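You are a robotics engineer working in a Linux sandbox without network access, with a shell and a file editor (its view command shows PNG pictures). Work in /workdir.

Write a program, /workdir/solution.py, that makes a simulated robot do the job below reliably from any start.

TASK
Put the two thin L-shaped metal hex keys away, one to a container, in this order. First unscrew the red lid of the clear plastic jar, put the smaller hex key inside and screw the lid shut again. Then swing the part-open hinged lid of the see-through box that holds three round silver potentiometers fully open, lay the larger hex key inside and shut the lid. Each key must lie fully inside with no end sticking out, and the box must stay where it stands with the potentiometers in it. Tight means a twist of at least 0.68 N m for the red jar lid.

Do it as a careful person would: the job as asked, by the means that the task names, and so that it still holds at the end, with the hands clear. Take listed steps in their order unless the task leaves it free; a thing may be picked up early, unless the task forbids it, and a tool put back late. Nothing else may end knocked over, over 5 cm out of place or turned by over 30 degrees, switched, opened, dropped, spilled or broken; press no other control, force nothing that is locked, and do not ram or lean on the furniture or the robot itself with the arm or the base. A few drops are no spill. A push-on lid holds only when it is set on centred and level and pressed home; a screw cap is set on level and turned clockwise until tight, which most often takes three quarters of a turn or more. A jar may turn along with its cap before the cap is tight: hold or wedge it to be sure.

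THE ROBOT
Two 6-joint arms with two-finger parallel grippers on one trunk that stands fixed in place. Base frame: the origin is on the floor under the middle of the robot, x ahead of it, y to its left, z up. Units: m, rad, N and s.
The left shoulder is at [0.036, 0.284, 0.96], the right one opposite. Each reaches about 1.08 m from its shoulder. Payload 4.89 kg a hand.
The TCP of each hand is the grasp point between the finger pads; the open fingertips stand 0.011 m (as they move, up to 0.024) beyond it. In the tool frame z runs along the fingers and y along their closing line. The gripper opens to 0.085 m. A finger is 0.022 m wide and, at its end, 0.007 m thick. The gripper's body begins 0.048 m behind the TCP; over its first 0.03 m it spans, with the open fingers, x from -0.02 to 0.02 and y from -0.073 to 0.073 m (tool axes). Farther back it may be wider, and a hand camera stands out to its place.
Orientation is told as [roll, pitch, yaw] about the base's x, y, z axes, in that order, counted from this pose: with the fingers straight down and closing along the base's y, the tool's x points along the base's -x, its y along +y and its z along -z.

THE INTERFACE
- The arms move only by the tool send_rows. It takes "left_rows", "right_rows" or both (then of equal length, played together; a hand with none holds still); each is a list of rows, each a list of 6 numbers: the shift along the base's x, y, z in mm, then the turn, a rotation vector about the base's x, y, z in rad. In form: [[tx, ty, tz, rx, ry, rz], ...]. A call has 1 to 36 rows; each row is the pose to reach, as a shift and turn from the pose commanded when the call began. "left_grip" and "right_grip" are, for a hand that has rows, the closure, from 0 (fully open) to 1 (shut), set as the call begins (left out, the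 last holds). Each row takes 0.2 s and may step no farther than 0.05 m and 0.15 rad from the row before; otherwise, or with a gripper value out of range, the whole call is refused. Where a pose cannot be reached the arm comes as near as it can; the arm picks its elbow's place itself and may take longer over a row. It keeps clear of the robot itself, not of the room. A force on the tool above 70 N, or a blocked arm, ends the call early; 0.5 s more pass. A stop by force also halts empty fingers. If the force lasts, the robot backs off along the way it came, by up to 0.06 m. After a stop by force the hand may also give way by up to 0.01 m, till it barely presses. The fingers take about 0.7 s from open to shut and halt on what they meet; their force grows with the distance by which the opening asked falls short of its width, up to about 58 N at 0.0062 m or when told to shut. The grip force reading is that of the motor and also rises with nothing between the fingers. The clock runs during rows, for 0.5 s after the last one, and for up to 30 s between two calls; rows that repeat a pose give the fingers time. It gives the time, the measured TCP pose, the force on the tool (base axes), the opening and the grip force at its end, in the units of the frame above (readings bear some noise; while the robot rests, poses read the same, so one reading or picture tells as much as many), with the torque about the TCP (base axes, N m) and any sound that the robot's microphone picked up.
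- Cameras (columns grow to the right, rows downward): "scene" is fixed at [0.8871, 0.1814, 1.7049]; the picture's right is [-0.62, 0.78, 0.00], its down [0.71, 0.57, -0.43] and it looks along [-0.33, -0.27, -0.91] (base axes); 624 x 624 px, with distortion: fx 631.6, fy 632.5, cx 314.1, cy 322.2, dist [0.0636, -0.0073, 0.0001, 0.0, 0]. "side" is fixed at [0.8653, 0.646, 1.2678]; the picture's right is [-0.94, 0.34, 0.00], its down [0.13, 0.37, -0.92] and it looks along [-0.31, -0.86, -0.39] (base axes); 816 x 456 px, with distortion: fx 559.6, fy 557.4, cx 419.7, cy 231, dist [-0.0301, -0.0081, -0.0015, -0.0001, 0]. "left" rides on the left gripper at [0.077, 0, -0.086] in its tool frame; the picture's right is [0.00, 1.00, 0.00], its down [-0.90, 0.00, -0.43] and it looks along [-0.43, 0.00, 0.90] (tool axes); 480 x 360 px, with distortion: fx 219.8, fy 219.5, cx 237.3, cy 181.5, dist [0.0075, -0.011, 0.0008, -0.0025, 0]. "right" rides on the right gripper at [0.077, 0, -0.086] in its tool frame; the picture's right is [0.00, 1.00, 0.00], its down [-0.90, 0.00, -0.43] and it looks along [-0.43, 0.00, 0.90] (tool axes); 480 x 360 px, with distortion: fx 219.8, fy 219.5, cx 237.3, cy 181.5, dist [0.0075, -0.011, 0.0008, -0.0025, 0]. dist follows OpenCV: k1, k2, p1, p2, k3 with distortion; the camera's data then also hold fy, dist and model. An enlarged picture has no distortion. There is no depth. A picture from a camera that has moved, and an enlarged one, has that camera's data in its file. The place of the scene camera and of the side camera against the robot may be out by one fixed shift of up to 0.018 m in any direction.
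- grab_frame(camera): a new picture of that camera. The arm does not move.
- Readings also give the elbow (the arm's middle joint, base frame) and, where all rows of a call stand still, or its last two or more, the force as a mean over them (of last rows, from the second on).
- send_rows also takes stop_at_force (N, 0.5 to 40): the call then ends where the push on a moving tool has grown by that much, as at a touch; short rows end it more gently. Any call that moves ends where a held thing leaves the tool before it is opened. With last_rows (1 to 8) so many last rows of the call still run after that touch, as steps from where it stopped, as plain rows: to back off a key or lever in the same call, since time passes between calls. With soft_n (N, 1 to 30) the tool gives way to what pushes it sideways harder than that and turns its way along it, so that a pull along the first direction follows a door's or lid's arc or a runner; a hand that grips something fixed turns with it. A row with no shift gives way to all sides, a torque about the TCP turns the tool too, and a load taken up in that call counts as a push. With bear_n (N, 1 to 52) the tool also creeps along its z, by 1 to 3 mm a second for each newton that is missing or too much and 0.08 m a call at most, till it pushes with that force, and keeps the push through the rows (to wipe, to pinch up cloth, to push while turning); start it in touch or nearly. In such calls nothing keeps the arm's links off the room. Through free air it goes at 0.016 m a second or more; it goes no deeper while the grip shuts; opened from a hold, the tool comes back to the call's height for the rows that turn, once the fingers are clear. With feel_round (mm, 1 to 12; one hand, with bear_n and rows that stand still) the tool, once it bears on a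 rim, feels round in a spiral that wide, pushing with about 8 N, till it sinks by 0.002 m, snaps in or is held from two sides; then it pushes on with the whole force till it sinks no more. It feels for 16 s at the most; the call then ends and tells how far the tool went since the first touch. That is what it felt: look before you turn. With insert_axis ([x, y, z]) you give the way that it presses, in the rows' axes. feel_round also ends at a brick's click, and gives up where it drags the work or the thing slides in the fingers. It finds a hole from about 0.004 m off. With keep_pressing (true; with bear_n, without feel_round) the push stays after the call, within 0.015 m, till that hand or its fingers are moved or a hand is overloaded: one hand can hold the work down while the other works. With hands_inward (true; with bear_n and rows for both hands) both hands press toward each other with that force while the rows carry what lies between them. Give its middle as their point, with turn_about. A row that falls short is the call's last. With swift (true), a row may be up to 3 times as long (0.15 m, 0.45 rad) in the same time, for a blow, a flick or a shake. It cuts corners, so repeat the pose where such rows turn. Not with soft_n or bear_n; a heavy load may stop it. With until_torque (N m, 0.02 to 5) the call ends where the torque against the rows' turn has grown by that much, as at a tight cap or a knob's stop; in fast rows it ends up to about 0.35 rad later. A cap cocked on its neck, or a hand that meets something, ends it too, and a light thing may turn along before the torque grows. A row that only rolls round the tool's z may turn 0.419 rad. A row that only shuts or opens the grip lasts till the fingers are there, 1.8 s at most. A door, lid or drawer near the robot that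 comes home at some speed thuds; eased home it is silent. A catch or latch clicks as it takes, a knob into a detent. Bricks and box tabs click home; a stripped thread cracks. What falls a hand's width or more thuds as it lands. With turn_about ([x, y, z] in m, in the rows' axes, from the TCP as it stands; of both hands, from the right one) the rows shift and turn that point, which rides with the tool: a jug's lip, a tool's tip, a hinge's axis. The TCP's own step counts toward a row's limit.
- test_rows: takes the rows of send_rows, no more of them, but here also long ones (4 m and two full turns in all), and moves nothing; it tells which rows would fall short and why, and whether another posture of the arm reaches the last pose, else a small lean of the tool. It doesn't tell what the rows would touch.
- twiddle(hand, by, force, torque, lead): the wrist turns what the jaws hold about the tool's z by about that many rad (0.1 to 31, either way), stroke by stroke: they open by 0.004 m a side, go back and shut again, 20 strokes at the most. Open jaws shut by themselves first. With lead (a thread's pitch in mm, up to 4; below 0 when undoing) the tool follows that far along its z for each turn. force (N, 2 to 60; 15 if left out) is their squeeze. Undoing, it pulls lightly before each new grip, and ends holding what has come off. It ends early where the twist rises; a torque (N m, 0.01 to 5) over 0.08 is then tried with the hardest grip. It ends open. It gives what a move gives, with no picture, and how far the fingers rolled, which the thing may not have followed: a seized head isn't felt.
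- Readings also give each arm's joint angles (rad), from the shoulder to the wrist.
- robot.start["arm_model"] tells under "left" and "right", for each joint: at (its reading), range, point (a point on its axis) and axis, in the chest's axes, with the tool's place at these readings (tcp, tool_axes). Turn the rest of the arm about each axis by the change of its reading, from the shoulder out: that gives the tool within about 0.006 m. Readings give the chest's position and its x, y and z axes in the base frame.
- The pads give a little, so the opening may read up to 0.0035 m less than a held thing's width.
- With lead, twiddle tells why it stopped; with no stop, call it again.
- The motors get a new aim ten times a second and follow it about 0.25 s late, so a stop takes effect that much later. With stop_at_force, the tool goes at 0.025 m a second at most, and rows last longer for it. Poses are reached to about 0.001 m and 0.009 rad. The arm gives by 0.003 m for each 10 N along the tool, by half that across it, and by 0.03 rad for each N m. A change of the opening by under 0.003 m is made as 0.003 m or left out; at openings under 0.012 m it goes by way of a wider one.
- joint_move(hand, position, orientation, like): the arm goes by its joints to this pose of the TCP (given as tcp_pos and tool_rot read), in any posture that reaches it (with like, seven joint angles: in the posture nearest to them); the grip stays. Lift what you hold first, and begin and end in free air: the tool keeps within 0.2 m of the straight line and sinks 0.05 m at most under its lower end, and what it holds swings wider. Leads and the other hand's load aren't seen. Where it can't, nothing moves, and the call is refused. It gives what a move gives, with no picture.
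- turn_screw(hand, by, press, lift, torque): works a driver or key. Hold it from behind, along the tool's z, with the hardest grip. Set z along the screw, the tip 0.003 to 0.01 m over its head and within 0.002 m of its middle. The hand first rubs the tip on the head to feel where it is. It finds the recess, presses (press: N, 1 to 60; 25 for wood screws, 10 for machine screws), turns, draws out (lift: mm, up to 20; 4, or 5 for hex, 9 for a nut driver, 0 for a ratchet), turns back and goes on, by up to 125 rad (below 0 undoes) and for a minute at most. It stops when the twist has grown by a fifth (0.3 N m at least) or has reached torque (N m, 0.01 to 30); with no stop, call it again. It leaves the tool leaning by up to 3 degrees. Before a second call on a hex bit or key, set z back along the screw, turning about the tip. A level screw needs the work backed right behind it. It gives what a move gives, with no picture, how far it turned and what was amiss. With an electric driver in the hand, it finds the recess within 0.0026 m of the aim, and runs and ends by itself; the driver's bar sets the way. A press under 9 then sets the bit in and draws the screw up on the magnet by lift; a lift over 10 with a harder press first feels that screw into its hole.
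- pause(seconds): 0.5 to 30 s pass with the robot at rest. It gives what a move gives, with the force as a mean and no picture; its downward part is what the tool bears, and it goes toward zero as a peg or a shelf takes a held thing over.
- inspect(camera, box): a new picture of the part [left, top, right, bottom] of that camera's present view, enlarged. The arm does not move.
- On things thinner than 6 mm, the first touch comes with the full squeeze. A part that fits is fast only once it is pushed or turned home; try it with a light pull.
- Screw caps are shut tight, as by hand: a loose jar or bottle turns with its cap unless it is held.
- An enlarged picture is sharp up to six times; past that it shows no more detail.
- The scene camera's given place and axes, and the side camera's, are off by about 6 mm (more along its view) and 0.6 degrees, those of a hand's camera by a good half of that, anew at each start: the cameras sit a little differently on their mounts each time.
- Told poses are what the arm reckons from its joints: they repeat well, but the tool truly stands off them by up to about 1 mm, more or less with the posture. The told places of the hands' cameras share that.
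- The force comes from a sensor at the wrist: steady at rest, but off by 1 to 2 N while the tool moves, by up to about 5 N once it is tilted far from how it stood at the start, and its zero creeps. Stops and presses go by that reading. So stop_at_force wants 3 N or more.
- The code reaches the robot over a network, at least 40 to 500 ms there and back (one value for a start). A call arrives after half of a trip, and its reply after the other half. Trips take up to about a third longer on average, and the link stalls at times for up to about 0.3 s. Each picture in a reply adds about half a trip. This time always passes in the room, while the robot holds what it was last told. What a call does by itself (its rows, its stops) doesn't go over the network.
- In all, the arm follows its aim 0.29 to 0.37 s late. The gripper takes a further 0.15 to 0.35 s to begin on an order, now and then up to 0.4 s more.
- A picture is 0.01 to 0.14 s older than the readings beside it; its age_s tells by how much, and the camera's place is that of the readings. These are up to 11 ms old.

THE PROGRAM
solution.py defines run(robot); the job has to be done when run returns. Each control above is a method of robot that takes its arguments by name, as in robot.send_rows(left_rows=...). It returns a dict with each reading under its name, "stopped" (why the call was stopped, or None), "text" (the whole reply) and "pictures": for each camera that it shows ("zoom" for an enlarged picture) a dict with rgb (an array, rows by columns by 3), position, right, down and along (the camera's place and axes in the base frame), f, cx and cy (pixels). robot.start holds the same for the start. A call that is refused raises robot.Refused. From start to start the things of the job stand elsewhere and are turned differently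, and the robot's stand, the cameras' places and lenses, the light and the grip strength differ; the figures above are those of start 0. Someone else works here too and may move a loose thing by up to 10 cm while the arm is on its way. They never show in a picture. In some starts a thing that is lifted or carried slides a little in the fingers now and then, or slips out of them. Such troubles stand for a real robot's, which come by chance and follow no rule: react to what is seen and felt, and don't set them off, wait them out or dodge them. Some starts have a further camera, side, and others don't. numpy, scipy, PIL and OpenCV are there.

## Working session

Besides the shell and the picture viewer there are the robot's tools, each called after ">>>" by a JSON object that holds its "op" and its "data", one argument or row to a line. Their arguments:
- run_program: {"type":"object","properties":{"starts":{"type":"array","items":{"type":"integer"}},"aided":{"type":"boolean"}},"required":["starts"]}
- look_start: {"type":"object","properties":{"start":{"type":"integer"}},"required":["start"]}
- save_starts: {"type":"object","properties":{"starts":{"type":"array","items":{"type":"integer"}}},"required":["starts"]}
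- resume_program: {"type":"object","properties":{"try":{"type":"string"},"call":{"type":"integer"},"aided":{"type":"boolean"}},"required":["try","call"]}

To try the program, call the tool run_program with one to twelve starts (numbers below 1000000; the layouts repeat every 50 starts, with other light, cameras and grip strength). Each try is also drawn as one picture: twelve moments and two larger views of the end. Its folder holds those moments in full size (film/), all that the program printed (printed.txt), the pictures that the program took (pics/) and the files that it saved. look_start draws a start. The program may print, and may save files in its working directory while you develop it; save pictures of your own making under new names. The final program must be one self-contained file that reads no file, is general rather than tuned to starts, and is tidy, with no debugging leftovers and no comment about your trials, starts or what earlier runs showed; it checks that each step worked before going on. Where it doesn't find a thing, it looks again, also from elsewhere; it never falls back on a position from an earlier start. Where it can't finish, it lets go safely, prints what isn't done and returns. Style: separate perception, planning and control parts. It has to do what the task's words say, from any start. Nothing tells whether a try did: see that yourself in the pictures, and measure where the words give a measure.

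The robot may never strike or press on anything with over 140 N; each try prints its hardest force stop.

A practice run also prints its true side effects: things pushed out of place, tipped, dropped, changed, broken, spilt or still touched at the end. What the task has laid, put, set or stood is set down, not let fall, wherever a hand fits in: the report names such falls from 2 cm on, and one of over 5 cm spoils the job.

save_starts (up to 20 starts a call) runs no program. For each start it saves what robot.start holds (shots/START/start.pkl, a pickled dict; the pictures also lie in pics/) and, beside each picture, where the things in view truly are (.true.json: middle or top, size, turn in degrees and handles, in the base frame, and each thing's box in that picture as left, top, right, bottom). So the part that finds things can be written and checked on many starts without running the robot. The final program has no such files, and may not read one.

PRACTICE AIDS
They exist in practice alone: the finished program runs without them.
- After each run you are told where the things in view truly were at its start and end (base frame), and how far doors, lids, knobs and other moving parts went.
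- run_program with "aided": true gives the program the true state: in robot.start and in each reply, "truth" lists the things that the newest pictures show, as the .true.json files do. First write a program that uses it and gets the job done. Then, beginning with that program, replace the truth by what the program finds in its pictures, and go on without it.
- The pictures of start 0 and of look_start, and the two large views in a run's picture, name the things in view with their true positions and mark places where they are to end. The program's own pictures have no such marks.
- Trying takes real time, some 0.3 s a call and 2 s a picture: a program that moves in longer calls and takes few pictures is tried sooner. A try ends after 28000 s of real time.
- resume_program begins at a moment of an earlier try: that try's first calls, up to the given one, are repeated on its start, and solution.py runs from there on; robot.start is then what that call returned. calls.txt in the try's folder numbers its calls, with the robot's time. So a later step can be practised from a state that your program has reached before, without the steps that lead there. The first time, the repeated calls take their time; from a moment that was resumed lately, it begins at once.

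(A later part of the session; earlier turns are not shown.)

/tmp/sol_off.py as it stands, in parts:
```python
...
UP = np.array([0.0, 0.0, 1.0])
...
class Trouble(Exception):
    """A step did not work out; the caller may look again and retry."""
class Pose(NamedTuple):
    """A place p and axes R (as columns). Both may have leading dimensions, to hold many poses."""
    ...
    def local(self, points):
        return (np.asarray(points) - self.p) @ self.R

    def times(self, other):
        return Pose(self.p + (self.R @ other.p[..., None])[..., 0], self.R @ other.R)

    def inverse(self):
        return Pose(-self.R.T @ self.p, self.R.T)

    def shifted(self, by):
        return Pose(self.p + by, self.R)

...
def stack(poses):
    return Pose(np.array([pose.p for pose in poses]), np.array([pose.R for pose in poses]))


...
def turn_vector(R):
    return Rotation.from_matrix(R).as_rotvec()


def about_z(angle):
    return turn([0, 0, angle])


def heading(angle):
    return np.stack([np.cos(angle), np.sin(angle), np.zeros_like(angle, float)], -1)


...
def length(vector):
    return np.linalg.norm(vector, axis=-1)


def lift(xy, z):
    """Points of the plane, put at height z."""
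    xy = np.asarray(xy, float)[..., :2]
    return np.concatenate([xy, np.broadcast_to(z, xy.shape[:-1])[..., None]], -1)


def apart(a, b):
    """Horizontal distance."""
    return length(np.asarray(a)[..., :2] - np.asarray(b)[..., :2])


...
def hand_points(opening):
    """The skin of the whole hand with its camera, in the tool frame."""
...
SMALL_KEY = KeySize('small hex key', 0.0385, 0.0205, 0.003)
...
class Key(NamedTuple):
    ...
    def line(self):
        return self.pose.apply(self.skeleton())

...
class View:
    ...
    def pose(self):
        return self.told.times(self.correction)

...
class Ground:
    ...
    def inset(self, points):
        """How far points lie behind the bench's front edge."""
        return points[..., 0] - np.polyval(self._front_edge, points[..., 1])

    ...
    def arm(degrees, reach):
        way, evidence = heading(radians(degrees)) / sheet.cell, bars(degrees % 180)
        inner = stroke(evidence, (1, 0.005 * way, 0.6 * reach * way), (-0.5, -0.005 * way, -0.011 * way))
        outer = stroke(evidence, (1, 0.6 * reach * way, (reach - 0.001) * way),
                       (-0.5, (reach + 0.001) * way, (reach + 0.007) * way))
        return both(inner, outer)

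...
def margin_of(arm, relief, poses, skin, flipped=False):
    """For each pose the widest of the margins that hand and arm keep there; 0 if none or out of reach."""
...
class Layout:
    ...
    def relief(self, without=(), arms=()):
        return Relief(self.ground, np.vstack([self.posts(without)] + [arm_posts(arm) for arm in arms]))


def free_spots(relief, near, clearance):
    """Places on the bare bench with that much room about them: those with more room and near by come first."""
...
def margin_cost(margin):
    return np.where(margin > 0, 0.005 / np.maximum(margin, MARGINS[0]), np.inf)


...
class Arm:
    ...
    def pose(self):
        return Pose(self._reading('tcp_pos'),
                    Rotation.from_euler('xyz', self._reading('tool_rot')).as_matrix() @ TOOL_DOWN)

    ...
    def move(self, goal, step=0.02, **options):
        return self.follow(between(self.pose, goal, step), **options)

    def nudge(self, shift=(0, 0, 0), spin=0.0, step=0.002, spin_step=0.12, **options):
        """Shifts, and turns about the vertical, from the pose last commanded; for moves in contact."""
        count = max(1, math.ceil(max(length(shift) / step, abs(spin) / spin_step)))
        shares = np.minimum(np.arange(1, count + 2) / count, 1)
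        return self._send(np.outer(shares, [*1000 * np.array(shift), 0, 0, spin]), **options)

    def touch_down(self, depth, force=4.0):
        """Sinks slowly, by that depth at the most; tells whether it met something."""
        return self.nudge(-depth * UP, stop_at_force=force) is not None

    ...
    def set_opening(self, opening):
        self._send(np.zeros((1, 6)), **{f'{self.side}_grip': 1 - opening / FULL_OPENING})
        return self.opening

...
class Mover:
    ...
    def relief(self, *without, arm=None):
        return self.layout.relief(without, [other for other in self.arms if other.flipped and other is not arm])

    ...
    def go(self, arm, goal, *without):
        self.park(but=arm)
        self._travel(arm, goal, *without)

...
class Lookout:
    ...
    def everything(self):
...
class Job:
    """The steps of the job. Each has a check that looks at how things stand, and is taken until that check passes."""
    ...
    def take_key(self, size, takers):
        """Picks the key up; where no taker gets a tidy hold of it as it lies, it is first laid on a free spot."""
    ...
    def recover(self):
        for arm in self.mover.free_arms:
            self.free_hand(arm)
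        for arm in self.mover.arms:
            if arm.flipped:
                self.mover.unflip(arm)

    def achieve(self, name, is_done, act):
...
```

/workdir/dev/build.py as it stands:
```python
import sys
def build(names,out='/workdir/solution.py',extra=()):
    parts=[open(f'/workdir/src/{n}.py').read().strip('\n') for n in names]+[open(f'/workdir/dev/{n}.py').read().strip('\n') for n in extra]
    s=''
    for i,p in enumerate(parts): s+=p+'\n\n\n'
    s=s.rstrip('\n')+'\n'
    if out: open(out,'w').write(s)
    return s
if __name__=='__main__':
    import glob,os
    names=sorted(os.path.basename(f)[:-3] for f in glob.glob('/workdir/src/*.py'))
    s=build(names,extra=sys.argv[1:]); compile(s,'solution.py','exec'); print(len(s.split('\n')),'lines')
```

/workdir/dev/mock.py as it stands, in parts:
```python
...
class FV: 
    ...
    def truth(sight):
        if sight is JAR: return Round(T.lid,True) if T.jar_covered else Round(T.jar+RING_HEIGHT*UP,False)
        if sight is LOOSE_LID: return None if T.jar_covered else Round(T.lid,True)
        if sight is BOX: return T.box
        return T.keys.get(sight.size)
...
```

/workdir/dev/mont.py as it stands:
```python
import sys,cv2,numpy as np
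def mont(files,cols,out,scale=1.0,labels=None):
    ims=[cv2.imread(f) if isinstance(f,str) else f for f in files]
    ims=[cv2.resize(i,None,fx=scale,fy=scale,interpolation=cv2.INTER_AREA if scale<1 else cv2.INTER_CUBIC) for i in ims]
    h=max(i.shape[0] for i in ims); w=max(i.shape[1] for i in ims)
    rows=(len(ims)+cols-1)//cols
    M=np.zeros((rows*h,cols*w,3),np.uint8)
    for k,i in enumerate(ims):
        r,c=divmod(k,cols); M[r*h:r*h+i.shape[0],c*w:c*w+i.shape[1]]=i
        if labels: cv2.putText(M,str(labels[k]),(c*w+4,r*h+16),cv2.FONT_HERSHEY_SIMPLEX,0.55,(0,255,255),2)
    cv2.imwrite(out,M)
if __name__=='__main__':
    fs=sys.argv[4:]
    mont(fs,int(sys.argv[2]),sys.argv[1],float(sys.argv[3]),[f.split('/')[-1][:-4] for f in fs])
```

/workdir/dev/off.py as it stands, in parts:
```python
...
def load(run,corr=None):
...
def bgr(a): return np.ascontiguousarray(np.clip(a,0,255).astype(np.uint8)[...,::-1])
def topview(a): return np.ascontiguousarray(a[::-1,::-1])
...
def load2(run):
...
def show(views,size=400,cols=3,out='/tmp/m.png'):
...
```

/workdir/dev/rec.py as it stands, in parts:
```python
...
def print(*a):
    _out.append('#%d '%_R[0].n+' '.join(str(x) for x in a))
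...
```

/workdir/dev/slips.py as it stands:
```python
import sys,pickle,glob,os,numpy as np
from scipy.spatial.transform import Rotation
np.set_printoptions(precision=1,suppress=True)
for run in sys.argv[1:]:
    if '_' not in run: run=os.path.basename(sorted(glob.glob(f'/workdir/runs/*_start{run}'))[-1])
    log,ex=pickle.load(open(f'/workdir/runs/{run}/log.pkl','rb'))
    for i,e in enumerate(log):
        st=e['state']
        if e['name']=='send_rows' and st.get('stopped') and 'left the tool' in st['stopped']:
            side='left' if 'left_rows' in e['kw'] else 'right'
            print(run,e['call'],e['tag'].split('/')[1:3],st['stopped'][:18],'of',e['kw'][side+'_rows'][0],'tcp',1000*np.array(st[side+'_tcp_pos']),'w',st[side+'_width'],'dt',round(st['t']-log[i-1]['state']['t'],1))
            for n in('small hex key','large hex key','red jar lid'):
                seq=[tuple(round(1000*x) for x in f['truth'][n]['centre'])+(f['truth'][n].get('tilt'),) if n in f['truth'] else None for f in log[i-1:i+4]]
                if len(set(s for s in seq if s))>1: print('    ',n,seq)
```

>>> {"op": "run_program", "data": {
  "starts": [7,1],
  "aided": true
}}

```text
start 7: the program ran to its end; ended at 735 s after 338 calls; force stops 0; side effects: none; picture: runs/019_start7/film.png
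truly, at the start (base frame, m): plastic jar middle [0.82, -0.22, 0.903], turned -90.0 degrees; small hex key middle [0.699, -0.29, 0.862], turned 22.0 degrees; clear box lid middle [0.831, -0.02, 0.922], turned to 49.7 degrees (shut 0.0, open 120.0); large hex key middle [0.683, 0.041, 0.862], turned 151.0 degrees; clear parts box middle [0.82, -0.02, 0.878], turned -90.0 degrees; red jar lid middle [0.82, -0.22, 0.94], turned -90.0 degrees
truly, at the end (base frame, m): plastic jar middle [0.826, -0.219, 0.903], turned -91.0 degrees; small hex key middle [0.743, -0.339, 0.862], turned 114.0 degrees; clear box lid middle [0.831, -0.02, 0.922], turned to 49.7 degrees (shut 0.0, open 120.0); large hex key middle [0.683, 0.041, 0.862], turned 151.0 degrees; clear parts box middle [0.82, -0.02, 0.878], turned -90.0 degrees; red jar lid middle [0.826, -0.219, 0.94], turned -91.0 degrees; long clamp handle middle [0.603, 0.577, 1.015], turned to -100.0 degrees (shut -540.0, open 1440.0); beige wood middle [1.01, -0.342, 0.891], slid to 0.0 (shut 0.0, open 0.012); beige wood middle [1.01, -0.326, 0.891], slid to 0.0 (shut 0.0, open 0.012); beige wood middle [1.01, -0.358, 0.891], slid to 0.0 (shut 0.0, open 0.012); ash practice blank middle [1.01, -0.35, 0.879], turned -90.0 degrees; beige wood middle [1.01, -0.374, 0.891], slid to 0.0 (shut 0.0, open 0.012); volume potentiometer middle [0.82, -0.051, 0.873], turned -74.0 degrees; long clamp head middle [0.611, 0.57, 0.947], slid to 0.0 (shut -0.04, open 0.039); maple brace middle [0.992, -0.53, 0.869], turned -90.0 degrees; router switch middle [0.986, -0.13, 0.989], turned to -12.0 degrees (shut -12.0, open 12.0)
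truly, parts that move: clear box lid turns from 0 (shut) to 120 (open) degrees: 49.7 at the start, 49.7 to 49.7 on the way, 49.7 at the end; long clamp handle turns from -540 (shut) to 1440 (open) degrees: -100 at the start, -100 to -100 on the way, -100 at the end; long clamp head slides from -40 (shut) to 39 (open) mm: 0 at the start, 0 to 0 on the way, 0 at the end; long clamp jaw slides from -3 (shut) to 8 (open) mm: -0.5 at the start, -0.5 to -0.5 on the way, -0.5 at the end; vice jaw slides from 0 (shut) to 100 (open) mm: -0 at the start, -0 to -0 on the way, -0 at the end; potentiometer shaft turns from 0 (shut) to 300 (open) degrees: -0 at the start, -0 to -0 on the way, -0 at the end; tape hook slides from 0 (shut) to 45 (open) mm: -0 at the start, -0 to -0 on the way, -0 at the end; potentiometer shaft turns from 0 (shut) to 300 (open) degrees: 0 at the start, 0 to 0 on the way, 0 at the end

start 1: the program ran to its end; ended at 553 s after 293 calls; force stops 0; side effects: none; picture: runs/019_start1/film.png
truly, at the start (base frame, m): plastic jar middle [0.87, -0.22, 0.903], turned -90.0 degrees; small hex key middle [0.76, -0.247, 0.862], turned -34.0 degrees; clear box lid middle [0.881, -0.02, 0.922], turned to 49.7 degrees (shut 0.0, open 120.0); large hex key middle [0.745, -0.002, 0.862], turned 77.0 degrees; clear parts box middle [0.87, -0.02, 0.878], turned -90.0 degrees; red jar lid middle [0.87, -0.22, 0.94], turned -90.0 degrees
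truly, at the end (base frame, m): plastic jar middle [0.875, -0.215, 0.903], turned -88.0 degrees; small hex key middle [0.797, -0.326, 0.862], turned -132.0 degrees; clear box lid middle [0.881, -0.02, 0.922], turned to 49.7 degrees (shut 0.0, open 120.0); large hex key middle [0.745, -0.002, 0.862], turned 77.0 degrees; clear parts box middle [0.87, -0.02, 0.878], turned -90.0 degrees; red jar lid middle [0.875, -0.215, 0.94], turned -88.0 degrees; beige wood middle [1.06, -0.326, 0.891], slid to 0.0 (shut 0.0, open 0.012); beige wood middle [1.06, -0.342, 0.891], slid to 0.0 (shut 0.0, open 0.012); beige wood middle [1.06, -0.358, 0.891], slid to 0.0 (shut 0.0, open 0.012); ash practice blank middle [1.06, -0.35, 0.879], turned -90.0 degrees; beige wood middle [1.06, -0.374, 0.891], slid to 0.0 (shut 0.0, open 0.012); potentiometer shaft middle [0.873, -0.05, 0.887], turned to -0.0 degrees (shut 0.0, open 300.0); volume potentiometer middle [0.87, -0.051, 0.873], turned -74.0 degrees; router switch middle [1.036, -0.13, 0.989], turned to -12.0 degrees (shut -12.0, open 12.0); maple brace middle [1.042, -0.53, 0.869], turned -90.0 degrees; potentiometer shaft middle [0.873, -0.019, 0.887], turned to 0.0 degrees (shut 0.0, open 300.0)
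truly, parts that move: clear box lid turns from 0 (shut) to 120 (open) degrees: 49.7 at the start, 49.7 to 49.7 on the way, 49.7 at the end; long clamp handle turns from -540 (shut) to 1440 (open) degrees: -100 at the start, -100 to -100 on the way, -100 at the end; long clamp head slides from -40 (shut) to 39 (open) mm: 0 at the start, 0 to 0 on the way, 0 at the end; long clamp jaw slides from -3 (shut) to 8 (open) mm: -0.5 at the start, -0.5 to -0.5 on the way, -0.5 at the end; tape hook slides from 0 (shut) to 45 (open) mm: -0 at the start, -0 to -0 on the way, -0 at the end; potentiometer shaft turns from 0 (shut) to 300 (open) degrees: -0 at the start, -0 to -0 on the way, -0 at the end; potentiometer shaft turns from 0 (shut) to 300 (open) degrees: 0 at the start, 0 to 0 on the way, 0 at the end; potentiometer shaft turns from 0 (shut) to 300 (open) degrees: -0 at the start, -0 to -0 on the way, -0 at the end
```

```bash
cd /workdir && for s in 7 1; do sed "s/{'name': 'small hex key', //; s/'size.*'tilt/tilt/" runs/019_start$s/out.txt | grep -v "hover" | cut -c1-230; done; python dev/slips.py 7 1 | cut -c1-150
```

```text
#69 soft force 42 kept 34 [(0, [2, 6, 22, 0])]
#72 soft trouble the right hand did not get to [ 0.714 -0.313  0.909]: stopped in row 7 (right hand): the h
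#106 hard force 43 kept 34 [(0, [4, 7, 22, 0])]
#127 walk 1 short by 2.1 [ 2.  2. 18.] 0.0036 'centre': [0.742, -0.34, 0.872], tilt': 26, 'foot_top_z': [0.859, 0.885]}
#130 walk -1 short by 2.9 [-1. -0. 14.] 0.0036 'centre': [0.743, -0.338, 0.87], tilt': 33, 'foot_top_z': [0.855, 0.886]}
#133 walk 1 short by 1.7 [ 0.  1. 17.] 0.0036 'centre': [0.742, -0.341, 0.872], tilt': 27, 'foot_top_z': [0.859, 0.885]}
#136 walk -1 short by 2.9 [-1.  0. 13.] 0.0036 'centre': [0.743, -0.337, 0.87], tilt': 33, 'foot_top_z': [0.855, 0.886]}
#154 deep force 42 kept 34 [(0, [3, 7, 20, 3])]
#188 soft force 42 kept 34 [(0, [3, 7, 22, 0])]
#207 walk 1 short by 2.0 [ 0.  3. 18.] 0.0036 'centre': [0.742, -0.341, 0.871], tilt': 24, 'foot_top_z': [0.859, 0.883]}
#210 walk -1 short by 2.1 [-2. -2. 12.] 0.0036 'centre': [0.743, -0.339, 0.87], tilt': 32, 'foot_top_z': [0.855, 0.885]}
#213 walk 1 short by 2.9 [ 0.  0. 17.] 0.0036 'centre': [0.741, -0.343, 0.873], tilt': 30, 'foot_top_z': [0.859, 0.887]}
#216 walk -1 short by 1.3 [-1. -0. 10.] 0.0036 'centre': [0.743, -0.338, 0.869], tilt': 30, 'foot_top_z': [0.855, 0.884]}
#234 deep force 42 kept 34 [(0, [2, 6, 19, 1])]
#267 soft force 42 kept 34 [(0, [3, 7, 22, 0])]
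#300 hard force 42 kept 34 [(0, [3, 7, 22, 0])]
#333 soft force 43 kept 34 [(0, [4, 7, 22, 0])]
#70 soft force 42 kept 32 [(0, [10, 6, 22, 0])]
#104 hard force 42 kept 32 [(0, [4, 6, 23, 1]), (6, [2, 6, 22, 1]), (11, [4, 7, 23, 0])]
#123 walk 1 short by 2.0 [-3. -0. 16.] 0.0036 'centre': [0.787, -0.288, 0.872], tilt': 27, 'foot_top_z': [0.859, 0.885]}
#126 walk -1 short by 3.9 [-1. -2. 11.] 0.0036 'centre': [0.786, -0.289, 0.87], tilt': 32, 'foot_top_z': [0.855, 0.885]}
#129 walk 1 short by 2.2 [-1.  0. 15.] 0.0036 'centre': [0.787, -0.288, 0.873], tilt': 28, 'foot_top_z': [0.859, 0.886]}
#132 walk -1 short by 3.5 [-2. -1. 11.] 0.0036 'centre': [0.785, -0.289, 0.87], tilt': 31, 'foot_top_z': [0.855, 0.884]}
#150 deep force 42 kept 32 [(0, [4, 6, 22, 1])]
#168 soft force 0 LOST 2 [(0, [-4, 26, 35, 0])]
#182 walk 1 short by -0.6 [-1.  1.  9.] 0.0036 'centre': [0.786, -0.299, 0.874], tilt': 30, 'foot_top_z': [0.859, 0.888]}
#185 walk -1 short by 2.8 [ 3. -2. 10.] 0.0036 'centre': [0.785, -0.3, 0.867], tilt': 19, 'foot_top_z': [0.857, 0.877]}
#188 walk 1 short by -0.3 [-0.  1.  9.] 0.0036 'centre': [0.79, -0.299, 0.877], tilt': 42, 'foot_top_z': [0.859, 0.896]}
#191 walk -1 short by 2.0 [-1. -2.  8.] 0.0036 'centre': [0.783, -0.299, 0.866], tilt': 17, 'foot_top_z': [0.857, 0.876]}
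#209 deep force 41 kept 32 [(0, [13, 6, 18, 13])]
#242 soft force 41 kept 32 [(0, [4, 6, 22, 1])]
#260 hard force 37 LOST 2 [(0, [-1, 17, 34, 0])]
#288 soft force 42 kept 32 [(0, [4, 6, 23, 0])]
019_start7 72 ['free_hand', 'lay_key_aside'] stopped in row 7 ( of 9 tcp [ 713.1 -313.4  909.4] w 0.0028 dt 2.2
     small hex key [(718, -308, 885, 1), (715, -315, 862, 0), (715, -315, 862, 0), (715, -315, 862, 0), (715, -315, 862, 0)]
019_start1 168 [] stopped in row 6 ( of 6 tcp [ 790.4 -322.3  896.5] w 0.0 dt 1.6
     small hex key [(785, -288, 874, 0), (788, -296, 862, 0), (788, -296, 862, 0), (788, -296, 862, 0), (788, -296, 862, 0)]
019_start1 260 [] stopped in row 6 ( of 6 tcp [ 801.  -348.3  896.5] w 0.0 dt 1.9
     small hex key [(796, -314, 874, 0), (797, -332, 862, 0), (797, -332, 862, 0), (797, -332, 862, 0), (797, -332, 862, 0)]
```

```bash
cd /workdir && cat > /tmp/b.py <<'E'
import sys,pickle,glob,os,numpy as np
from scipy.spatial.transform import Rotation
TD=np.diag([-1.,1,-1])
for run in ['017_start0']+[f'018_start{s}' for s in range(1,11)]:
    log,ex=pickle.load(open(f'/workdir/runs/{run}/log.pkl','rb'))
    for i,e in enumerate(log):
        if 'take_lid' in e['tag']:
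            o=''
            for f in log[i-1:i+5]:
                s=f['state']; side='right'
                if f['name']!='send_rows': continue
                if not 0.06<s['right_width']<0.078: break
                R=Rotation.from_euler('xyz',s[side+'_tool_rot']).as_matrix()@TD; t=f['truth']['red jar lid']
                l=1000*(np.array(t['centre'])-s[side+'_tcp_pos'])@R
                o+=f" ({l[0]:.0f},{l[2]:.0f},t{t['tilt']},y{(t['yaw']-np.degrees(s['right_tool_rot'][2]))%360:.0f})"
            print(run[4:],e['call'],o)
E
python /tmp/b.py; python dev/tr.py 018_start1 269 276 | cut -c1-140
```

```text
start0 75  (-1,8,t0,y274) (-1,8,t0,y274) (-1,8,t0,y274) (-0,8,t0,y274) (-1,8,t0,y274)
start0 130  (0,9,t0,y275) (1,8,t0,y275) (-0,8,t0,y275) (1,8,t0,y275) (0,8,t0,y275)
start1 72  (-1,8,t0,y275) (-1,9,t0,y275) (-1,8,t0,y275) (-1,8,t0,y275) (-1,8,t0,y275)
start1 217  (0,9,t0,y275) (0,9,t0,y275) (0,9,t0,y275) (1,8,t0,y275)
start2 72  (-1,8,t0,y273) (-1,8,t0,y273) (-1,8,t1,y273) (-1,7,t0,y273) (-0,8,t0,y273)
start3 72  (-0,8,t0,y273) (-1,8,t0,y273) (-1,9,t0,y273) (-1,9,t0,y273) (-0,8,t0,y273) (-1,9,t0,y273)
start3 160  (0,10,t0,y273) (0,10,t0,y273) (0,10,t0,y274) (1,10,t0,y274) (0,9,t0,y274)
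start4 74  (-1,7,t1,y279) (-1,7,t0,y279) (-1,7,t1,y279) (-1,8,t0,y279) (-1,7,t0,y279) (-1,7,t1,y279)
start5 78  (0,8,t0,y271) (0,8,t0,y271) (-0,9,t0,y271) (0,9,t0,y271) (-0,9,t0,y271)
start6 74  (-1,8,t0,y275) (-0,8,t0,y275) (-0,8,t1,y275) (-0,8,t1,y275) (-1,8,t1,y275)
start7 72  (-1,8,t0,y277) (-1,8,t0,y277) (-2,8,t1,y277) (-1,8,t1,y277) (-1,8,t0,y277)
start8 76  (-0,10,t0,y276) (-0,10,t0,y276) (0,10,t0,y276) (0,10,t0,y276) (1,10,t0,y275) (-0,10,t0,y275)
start9 75  (0,9,t0,y274) (0,9,t0,y274) (-0,9,t0,y274) (0,10,t0,y274) (0,9,t0,y274)
start10 76  (0,8,t0,y271) (-0,8,t0,y271)
269 ieve/stow_large_key/take_key/pinch/set_opening r1 [741.8,2.8,884.2] y-135 w4.4 K(747,-4,862,76.0,0)
270 achieve/stow_large_key/take_key/pinch r6 [741.7,2.8,909.6] y-135 w4.4 K(747,-4,887,76.0,0)
271 achieve/stow_large_key/go r16 [858.7,-28.3,936.8] y-90 w4.4 K(867,-26,915,122.0,12)
272 achieve/stow_large_key/glance PIC right
273 achieve/stow_large_key PIC right
274 achieve/stow_large_key/let_in r6 [858.0,-29.0,918.2] y-90 w4.4 K(866,-26,896,122.0,12)
275 achieve/stow_large_key/let_in/set_opening r1 [858.1,-29.1,918.2] y-90 w10.0 K(868,-26,874,109.0,27)
276 achieve/stow_large_key/let_in r4 [858.4,-28.1,947.1] y-90 w10.0 F(120.0,)
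```

```bash
cd /workdir && cat > /tmp/a.py <<'E'
exec(open('dev/off.py').read())
V,L=load2('018_start1'); V3,_=load2('018_start3')
print(V[273].truth['large hex key'], [k for k in V3 if isinstance(k,int) and k>205])
show([V[273],V3[217],V[198],V3[141],V[279],V3[222]],400,3)
E
python /tmp/a.py
```

```text
{'name': 'large hex key', 'centre': [0.867, -0.026, 0.915], 'size': [0.053, 0.054, 0.004], 'yaw': 122.0, 'tilt': 12, 'foot_top_z': [0.906, 0.925]} [208, 216, 217, 222, 223, 231]
```

View /tmp/m.png

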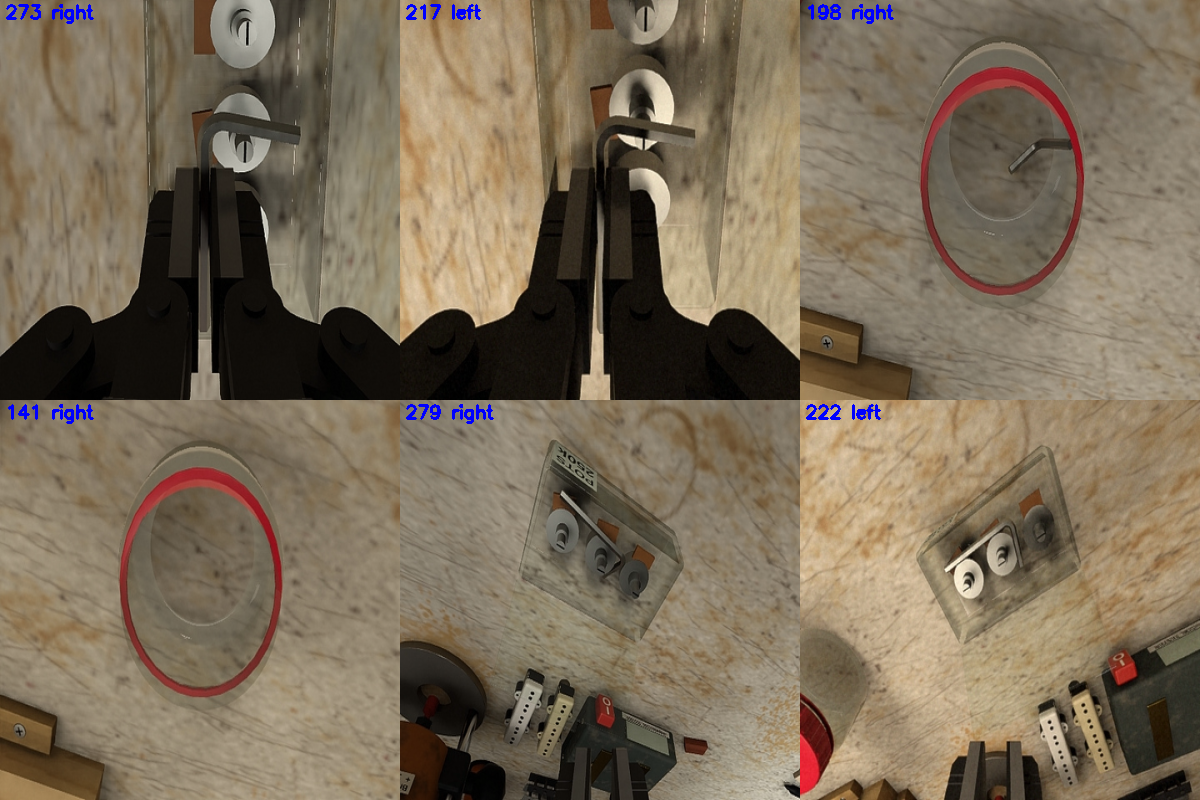

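```bash
cd /workdir && cat > dev/exp2.py <<'E'
# ---- experiment: deep grip against fingertip pinch ----
def _run(robot):
    job=Job(robot); job.look.everything(); L=job.layout; M=job.mover; arm=job.rig.arms['right']
    job.achieve('open the jar', job.jar_is_open, job.open_jar)
    def state():
        k=robot.truth['small hex key']; return (1000*arm.pose.local(k['centre'])).round(0).astype(int).tolist()+[k['tilt'],round(1000*arm.opening,1)]
    deep_n=0; tip_n=0
    for attempt in range(14):
        if deep_n>=14: break
        try:
            g=job.take_key(SMALL_KEY,[arm]); tip_n+=1
            best=None
            for a in np.radians(np.arange(-180,180,15)):
                kp=Pose(L.lid+0.014*heading(a)+0.0015*UP,about_z(a)); lay=kp.times(g.held.pose.inverse())
                deep=Pose(L.lid+0.05*heading(a)+(0.0015+0.0244-0.012)*UP,lay.R)
                m=margin_of(arm,M.relief('lid'),stack([lay,deep]),hand_points(0.012)).min()
                c=margin_cost(m)+0.2*length(turn_vector(lay.R@arm.pose.R.T))+5*max(0,0.06-L.ground.inset(deep.p))*5
                if best is None or c<best[0]: best=c,lay,deep
            _,lay,deep=best
            M.go(arm,lay.shifted(0.01*UP)); arm.touch_down(0.014); arm.set_opening(0.012); arm.load=arm.load[:0]
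            print('tip carry kept')
            arm.nudge(0.005*UP); arm.move(Pose(lift(deep.p,arm.pose.p[2]),deep.R),0.005); arm.move(deep,0.005)
            while deep_n<14:
                arm.set_opening(0.0); deep_n+=1
                held=g.held._replace(pose=deep.inverse().times(lay.times(g.held.pose))); job.grasp=g._replace(held=held); arm.load=held.line()
                seq=[state()]
                arm.nudge(0.015*UP,step=0.006); seq.append(state())
                spots=free_spots(M.relief(),L.lid+np.array([0.02,0.22,0]),0.05)
                far=Pose(lift(spots[0],deep.p[2]+0.015),about_z(0.5*(-1)**deep_n)@deep.R)
                try:
                    M.go(arm,far); seq.append(state())
                    M.go(arm,deep.shifted(0.015*UP)); seq.append(state())
                    arm.move(deep,0.004); seq.append(state())
                finally:
                    print('deep','LOST' if arm.opening<0.001 else 'kept',round(apart(far.p,deep.p),2),[s for i,s in enumerate(seq) if i==0 or max(abs(np.array(s)-seq[0]))>1.5])
                if arm.opening<0.001: raise Trouble('lost')
                arm.set_opening(0.012); arm.load=arm.load[:0]; job.grasp=None
                arm.nudge(0.03*UP,step=0.01); arm.move(deep,0.008)
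        except Trouble as t:
            print('trouble',str(t)[:100])
            for _ in range(3):
                try: job.recover(); break
                except Trouble as t: print('again',str(t)[:90])
E
python dev/build.py rec exp2
```

```text
1998 lines
```

>>> {"op": "run_program", "data": {
  "starts": [7,4],
  "aided": true
}}

```text
start 7: the program ran to its end; ended at 869 s after 370 calls; force stops 0; side effects: jar was pushed out of place; picture: runs/020_start7/film.png
truly, at the start (base frame, m): plastic jar middle [0.82, -0.22, 0.903], turned -90.0 degrees; small hex key middle [0.699, -0.29, 0.862], turned 22.0 degrees; clear box lid middle [0.831, -0.02, 0.922], turned to 49.7 degrees (shut 0.0, open 120.0); large hex key middle [0.683, 0.041, 0.862], turned 151.0 degrees; clear parts box middle [0.82, -0.02, 0.878], turned -90.0 degrees; red jar lid middle [0.82, -0.22, 0.94], turned -90.0 degrees
truly, at the end (base frame, m): plastic jar middle [0.803, -0.128, 0.903], turned -136.0 degrees; small hex key middle [0.756, -0.39, 0.88], turned 27.0 degrees; clear box lid middle [0.831, -0.02, 0.922], turned to 49.7 degrees (shut 0.0, open 120.0); large hex key middle [0.683, 0.041, 0.862], turned 151.0 degrees; clear parts box middle [0.82, -0.02, 0.878], turned -90.0 degrees; red jar lid middle [0.778, -0.371, 0.869], turned -66.0 degrees; beige wood middle [1.01, -0.374, 0.891], slid to 0.0 (shut 0.0, open 0.012); beige wood middle [1.01, -0.358, 0.891], slid to 0.0 (shut 0.0, open 0.012); ash practice blank middle [1.01, -0.35, 0.879], turned -90.0 degrees; beige wood middle [1.01, -0.342, 0.891], slid to 0.0 (shut 0.0, open 0.012); maple brace middle [0.992, -0.53, 0.869], turned -90.0 degrees; long clamp handle middle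 [0.603, 0.577, 1.015], turned to -100.0 degrees (shut -540.0, open 1440.0); beige wood middle [1.01, -0.326, 0.891], slid to 0.0 (shut 0.0, open 0.012); maple chip middle [0.925, -0.64, 0.865], turned -71.0 degrees; mahogany brace middle [0.997, -0.585, 0.869], turned -90.0 degrees; long clamp head middle [0.611, 0.57, 0.947], slid to 0.0 (shut -0.04, open 0.039)
truly, parts that move: clear box lid turns from 0 (shut) to 120 (open) degrees: 49.7 at the start, 49.7 to 49.7 on the way, 49.7 at the end; long clamp handle turns from -540 (shut) to 1440 (open) degrees: -100 at the start, -100 to -100 on the way, -100 at the end; long clamp head slides from -40 (shut) to 39 (open) mm: 0 at the start, 0 to 0 on the way, 0 at the end; long clamp jaw slides from -3 (shut) to 8 (open) mm: -0.5 at the start, -0.5 to -0.5 on the way, -0.5 at the end; vice jaw slides from 0 (shut) to 100 (open) mm: -0 at the start, -0 to -0 on the way, -0 at the end; potentiometer shaft turns from 0 (shut) to 300 (open) degrees: -0 at the start, -0 to -0 on the way, -0 at the end; tape hook slides from 0 (shut) to 45 (open) mm: -0 at the start, -0 to -0 on the way, -0 at the end; potentiometer shaft turns from 0 (shut) to 300 (open) degrees: 0 at the start, 0 to 0 on the way, 0 at the end

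start 4: the program ran to its end; ended at 638 s after 251 calls; force stops 0; side effects: none; picture: runs/020_start4/film.png
truly, at the start (base frame, m): plastic jar middle [0.77, -0.22, 0.903], turned -90.0 degrees; small hex key middle [0.777, 0.095, 0.862], turned 19.0 degrees; clear box lid middle [0.781, -0.02, 0.922], turned to 49.7 degrees (shut 0.0, open 120.0); large hex key middle [0.768, 0.174, 0.862], turned 73.0 degrees; clear parts box middle [0.77, -0.02, 0.878], turned -90.0 degrees; red jar lid middle [0.77, -0.22, 0.94], turned -90.0 degrees; tape hook middle [0.693, 0.302, 0.872], slid to -0.0 (shut 0.0, open 0.045); small tape measure middle [0.715, 0.334, 0.873], turned -90.0 degrees; long clamp handle middle [0.553, 0.577, 1.015], turned to -100.0 degrees (shut -540.0, open 1440.0); vice jaw middle [0.571, 0.37, 0.812], slid to -0.0 (shut 0.0, open 0.1); long clamp head middle [0.561, 0.57, 0.947], slid to 0.0 (shut -0.04, open 0.039); potentiometer shaft middle [0.773, -0.05, 0.887], turned to -0.0 degrees (shut 0.0, open 300.0); volume potentiometer middle [0.77, -0.051, 0.873], turned -74.0 degrees; potentiometer shaft middle [0.773, -0.019, 0.887], turned to 0.0 degrees (shut 0.0, open 300.0); volume potentiometer middle [0.77, -0.02, 0.873], turned -82.0 degrees; long clamp jaw middle [0.546, 0.58, 0.911], slid to -0.0005 (shut -0.003, open 0.008)
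truly, at the end (base frame, m): plastic jar middle [0.77, -0.221, 0.903], turned -90.0 degrees; small hex key middle [0.71, 0.046, 0.868], turned 17.0 degrees; clear box lid middle [0.781, -0.02, 0.922], turned to 49.7 degrees (shut 0.0, open 120.0); large hex key middle [0.768, 0.174, 0.862], turned 73.0 degrees; clear parts box middle [0.77, -0.02, 0.878], turned -90.0 degrees; long clamp handle middle [0.553, 0.577, 1.015], turned to -100.0 degrees (shut -540.0, open 1440.0); long clamp head middle [0.561, 0.57, 0.947], slid to 0.0 (shut -0.04, open 0.039); long clamp jaw middle [0.546, 0.58, 0.911], slid to -0.0005 (shut -0.003, open 0.008); small tape measure middle [0.715, 0.334, 0.873], turned -90.0 degrees; tape hook middle [0.693, 0.302, 0.872], slid to -0.0 (shut 0.0, open 0.045); thin maple offcut middle [0.809, 0.566, 0.862], turned -90.0 degrees; tapered maple offcut middle [0.856, 0.42, 0.863], turned -90.0 degrees; string clipping middle [0.867, 0.516, 0.861], turned -29.0 degrees; black marker pen middle [0.897, 0.431, 0.867], turned -91.0 degrees; vice jaw middle [0.571, 0.37, 0.812], slid to -0.0 (shut 0.0, open 0.1); split pickup half middle [0.745, 0.672, 0.884], turned -90.0 degrees
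truly, parts that move: clear box lid turns from 0 (shut) to 120 (open) degrees: 49.7 at the start, 49.7 to 49.7 on the way, 49.7 at the end; tape hook slides from 0 (shut) to 45 (open) mm: -0 at the start, -0 to -0 on the way, -0 at the end; long clamp handle turns from -540 (shut) to 1440 (open) degrees: -100 at the start, -100 to -100 on the way, -100 at the end; vice jaw slides from 0 (shut) to 100 (open) mm: -0 at the start, -0 to -0 on the way, -0 at the end; long clamp head slides from -40 (shut) to 39 (open) mm: 0 at the start, 0 to 0 on the way, 0 at the end; potentiometer shaft turns from 0 (shut) to 300 (open) degrees: -0 at the start, -0 to -0 on the way, -0 at the end; potentiometer shaft turns from 0 (shut) to 300 (open) degrees: 0 at the start, 0 to 0 on the way, 0 at the end; long clamp jaw slides from -3 (shut) to 8 (open) mm: -0.5 at the start, -0.5 to -0.5 on the way, -0.5 at the end
```

```bash
cd /workdir; for s in 7 4; do cat runs/020_start$s/out.txt | grep -v "hover\|holder" | cut -c1-130 | head -26; done; python dev/slips.py 7 4 | cut -c1-150; python dev/tr.py 7 | grep " J(" | cut -c1-170 | tail -4
```

```text
#87 Done: open the jar.
#100 trouble the right hand did not get to [ 0.747 -0.355  0.912]: stopped in row 4 (right hand): the held thing 
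#122 tip carry kept
#128 deep kept 0.2 [[22, 6, 11, 2, 3.2]]
#128 trouble the right hand did not get to [ 0.726 -0.132  0.906]: None
#129 again the right hand did not get to [ 0.739 -0.25   0.909]: None
#148 tip carry kept
#154 deep kept 0.22 [[21, 7, 11, 0, 3.2]]
#154 trouble the right hand did not get to [ 0.726 -0.132  0.906]: None
#155 again the right hand did not get to [ 0.741 -0.252  0.909]: None
#174 tip carry kept
#182 deep kept 0.22 [[22, 6, 12, 0, 3.2], [22, 7, 15, 4, 3.2], [21, 7, 14, 0, 3.6]]
#188 deep LOST 0.22 [[21, 7, 11, 0, 3.2]]
#188 trouble the right hand did not get to [ 0.726 -0.132  0.906]: stopped in row 6 (right hand): the held thing 
#210 tip carry kept
#220 deep kept 0.29 [[21, -7, 11, 179, 3.2]]
#227 deep kept 0.29 [[21, -6, 11, 179, 3.2]]
#227 trouble the right hand did not get to [ 0.726 -0.132  0.906]: None
#228 again the right hand did not get to [ 0.702 -0.298  0.909]: None
#249 tip carry kept
#259 deep kept 0.29 [[23, -6, 11, 179, 3.2], [23, -7, 15, 176, 3.2], [23, -6, 15, 176, 3.2], [22, -6, 14, 179, 3.2]]
#266 deep kept 0.29 [[23, -6, 11, 180, 3.2]]
#266 trouble the right hand did not get to [ 0.726 -0.132  0.906]: None
#267 again the right hand did not get to [ 0.705 -0.287  0.909]: None
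#288 tip carry kept
#298 deep kept 0.29 [[21, -6, 11, 180, 3.2]]
#89 Done: open the jar.
#103 trouble the small hex key is not in the right hand
#120 trouble the right hand did not get to [ 0.66  -0.329  0.912]: stopped in row 6 (right hand): the held thing 
#143 trouble the right hand did not get to [ 0.664 -0.376  0.912]: stopped in row 5 (right hand): the held thing 
#179 trouble the left hand did not get to [0.45 0.45 1.2 ]: stopped in row 12 (left hand): the arm was blocked (h
#180 trouble the left hand did not get to [0.45 0.45 1.2 ]: stopped in row 3 (left hand): the arm was blocked; th
#181 trouble the left hand did not get to [0.45 0.45 1.2 ]: stopped in row 4 (left hand): the arm was blocked (ha
#182 trouble the left hand did not get to [0.45 0.45 1.2 ]: stopped in row 3 (left hand): the arm was blocked (ha
#183 trouble the left hand did not get to [0.45 0.45 1.2 ]: stopped in row 4 (left hand): the arm was blocked; th
#215 trouble the left hand did not get to [0.45 0.45 1.2 ]: stopped in row 12 (left hand): the arm was blocked; t
#216 trouble the left hand did not get to [0.45 0.45 1.2 ]: stopped in row 4 (left hand): the arm was blocked (ha
#217 trouble the left hand did not get to [0.45 0.45 1.2 ]: stopped in row 4 (left hand): the arm was blocked; th
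#218 trouble the left hand did not get to [0.45 0.45 1.2 ]: stopped in row 4 (left hand): the arm was blocked; th
#250 trouble the left hand did not get to [0.45 0.45 1.2 ]: stopped in row 12 (left hand): the arm was blocked; t
#251 trouble the left hand did not get to [0.45 0.45 1.2 ]: stopped in row 4 (left hand): the arm was blocked; th
020_start7 100 ['_travel', 'follow'] stopped in row 4 ( of 13 tcp [ 700.4 -288.8  956.7] w 0.0 dt 2.4
     small hex key [(699, -291, 887, 2), (670, -325, 862, 0), (670, -325, 862, 0), (670, -325, 862, 0), (670, -325, 862, 0)]
020_start7 188 ['_travel', 'follow'] stopped in row 6 ( of 23 tcp [ 809.1 -328.4  994.9] w 0.0 dt 1.9
     small hex key [(791, -346, 895, 0), (819, -290, 862, 180), (819, -290, 862, 180), (819, -290, 862, 180), (819, -290, 862, 180)]
020_start4 103 ['pinch', 'nudge'] stopped in row 6 ( of 6 tcp [765.5 105.6 909.1] w 0.0 dt 1.9
     small hex key [(776, 92, 862, 1), (773, 93, 862, 0), (773, 93, 862, 0), (773, 93, 862, 0), (773, 93, 862, 0)]
020_start4 120 ['_travel', 'follow'] stopped in row 6 ( of 24 tcp [753.9  87.6 998.6] w 0.0 dt 2.8
     small hex key [(774, 94, 887, 0), (703, 67, 862, 180), (703, 67, 862, 180), (703, 67, 862, 180), (703, 67, 862, 180)]
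020_start4 143 ['_travel', 'follow'] stopped in row 5 ( of 24 tcp [703.2  60.1 974.2] w 0.0 dt 2.6
     small hex key [(704, 66, 887, 179), (710, 46, 868, 90), (710, 46, 868, 90), (710, 46, 868, 90), (710, 46, 868, 90)]
305 go r2 [728.0,-131.7,922.4] y-76 w3.2 F[-4,-2,31] J(791,-124,903,-138.0,1) s(717,-112,911,71.0,177)
306 recover/free_hand/lay_key_aside/go r16 [694.3,-283.2,891.9] y-120 w3.2 J(792,-124,903,-139.0,0) s(699,-261,878,27.0,176)
333 go r24 [726.1,-131.6,906.2] y-149 w3.2 J(796,-128,903,-136.0,0) s(742,-114,895,-2.0,180)
343 go r24 [725.4,-131.5,906.6] y-91 w3.6 J(803,-128,903,-136.0,0) s(720,-108,890,55.0,174)
```

```bash
cd /workdir && python dev/tr.py 7 | grep " J(" | cut -c1-150 | head -8;  python dev/tr.py 7 176 182 | cut -c1-150; tail -n +27 runs/020_start7/out.txt | grep deep; python dev/tr.py 4 172 180 | cut -c1-190; python - <<'E'
import pickle
log,ex=pickle.load(open('/workdir/runs/020_start4/log.pkl','rb'))
print(log[179]['state']['stopped'], log[179]['state']['left_joint angles'], log[179]['state']['left_elbow']); print(log[150]['truth']['small hex key'])
E
```

```text
51 ieve/open_jar/hold_jar/grip_across/set_opening l1 [816.2,-218.4,898.6] y150 w79.6 F[-3,-1,6] T0.33 J(820,-221,903,-90.0,0)
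52 achieve/open_jar/hold_jar/jar/_face/go r19 [873.7,-245.8,1068.4] y-25 w20.4 J(820,-220,903,-90.0,0)
58 achieve/open_jar/unscrew r15 [819.7,-220.6,949.6] y18 w74.0 F[-3,-1,4] J(821,-220,903,-90.0,0) L(821,-220,942,6.0,0)
60 achieve/open_jar/unscrew r7 [820.3,-220.3,949.0] y-78 w85.2 J(820,-220,903,-90.0,0) L(820,-220,942,5.0,0)
62 achieve/open_jar/unscrew r15 [820.0,-221.0,950.2] y18 w73.2 F[1,-3,2] J(821,-220,903,-90.0,0) L(821,-220,943,102.0,0)
63 achieve/open_jar/unscrew/set_opening r1 [820.3,-219.9,949.1] y18 w85.2 J(821,-221,903,-90.0,0) L(821,-221,943,101.0,0)
66 achieve/open_jar/unscrew r15 [819.9,-220.9,950.5] y18 w72.8 F[-2,-3,0] J(821,-220,903,-90.0,0) L(822,-220,944,-162.0,0)
67 achieve/open_jar/unscrew/set_opening r1 [819.4,-221.4,950.5] y18 w85.2 J(820,-221,903,-90.0,0) L(820,-221,943,-162.0,0)
176  r5 [811.0,-335.6,906.2] y45 w12.0
177  r5 [810.2,-335.8,891.5] y45 w12.0
178 set_opening r1 [810.2,-335.8,891.6] y45 w3.2 s(790,-347,880,-101.0,0)
179  r4 [809.9,-336.0,906.3] y45 w3.2 s(790,-347,895,-102.0,0)
180 go r23 [725.8,-131.9,906.4] y17 w3.2 s(703,-132,895,-130.0,0)
181 go r23 [810.3,-335.2,906.0] y45 w3.2 s(790,-346,891,-102.0,4)
182  r5 [810.8,-335.7,893.7] y45 w3.6 F[0,1,5] L(776,-372,869,-66.0,0) s(791,-346,880,-102.0,0)
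#259 deep kept 0.29 [[23, -6, 11, 179, 3.2], [23, -7, 15, 176, 3.2], [23, -6, 15, 176, 3.2], [22, -6, 14, 179, 3.2]]
#266 deep kept 0.29 [[23, -6, 11, 180, 3.2]]
#298 deep kept 0.29 [[21, -6, 11, 180, 3.2]]
#305 deep kept 0.29 [[22, -6, 11, 180, 3.2]]
#337 deep kept 0.28 [[23, -7, 12, 180, 3.2], [23, -7, 15, 177, 3.2], [22, -6, 15, 178, 3.2]]
#347 deep kept 0.28 [[24, -6, 11, 180, 3.2], [23, -6, 17, 174, 3.6], [23, -6, 20, 171, 3.6], [23, -7, 16, 180, 3.6]]
#357 deep kept 0.28 [[23, -6, 12, 179, 3.2]]
#367 deep kept 0.28 [[24, -7, 11, 180, 3.2]]
172 take_key/key/glance PIC left
173 take_key/set_opening l1 [865.0,319.4,972.3] y-72 w20.0
174 take_key/go l24 [834.4,381.4,938.7] y53 w20.0
175 take_key/go l5 [829.3,389.2,934.1] y68 w20.0
176 take_key/glance PIC left
177 take_key/key/_face/go l17 [890.6,380.0,971.8] y-3 w20.0
178 take_key/key/glance PIC left
179 take_key/key/_places/_scene_views/park l20 [703.3,452.4,1153.8] y-2 w20.0 STOP stopped in row 12 (left hand): the arm w
180 take_key/key/_places/_scene_views/park l12 [691.1,453.4,1155.0] y-2 w20.0 F[-1,0,-2] STOP stopped in row 3 (left hand): the arm wa
stopped in row 12 (left hand): the arm was blocked (hand on something outside); the commanded pose is now the measured one [-0.26, 0.337, 0.0, 1.143, 1.477, 1.569, -0.288] [0.1979, 0.4491, 1.361]
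{'name': 'small hex key', 'centre': [0.71, 0.046, 0.868], 'size': [0.035, 0.04, 0.004], 'yaw': 17.0, 'tilt': 90, 'foot_top_z': [0.842, 0.894]}
```

```bash
cd /workdir && cat > /tmp/a.py <<'E'
exec(open('dev/off.py').read())
V,L=load2('020_start4')
print([k for k in V])
side=bgr(V['side'].rgb) if 'side' in V else None
g=L.ground; t=np.clip((g.tops-g.height)/0.25,0,1); t=cv2.applyColorMap(np.uint8(255*topview(t)),cv2.COLORMAP_JET)
show([V[5],V[9],V[11],V[15],t,V[147 if 147 in V else 146]],400,3)
E
python /tmp/a.py; ls runs/020_start4/film
```

```text
['scene', 'right', 'left', 'side', 5, 7, 9, 11, 13, 15, 19, 21, 23, 25, 27, 30, 31, 32, 33, 35, 37, 40, 42, 45, 50, 55, 87, 89, 92, 97, 108, 113, 124, 126, 127, 128, 129, 131, 136, 146, 149, 150, 151, 152, 154, 156, 158, 161, 163, 166, 168, 170, 172, 176, 178, 185, 186, 187, 188, 190, 192, 194, 197, 199, 202, 204, 206, 208, 212, 214, 220, 221, 222, 223, 225, 227, 229, 232, 234, 237, 239, 241, 243, 247, 249]
00_0s.png
01_17s.png
02_43s.png
03_85s.png
04_115s.png
05_155s.png
06_196s.png
07_248s.png
08_311s.png
09_414s.png
10_516s.png
11_638s.png
```

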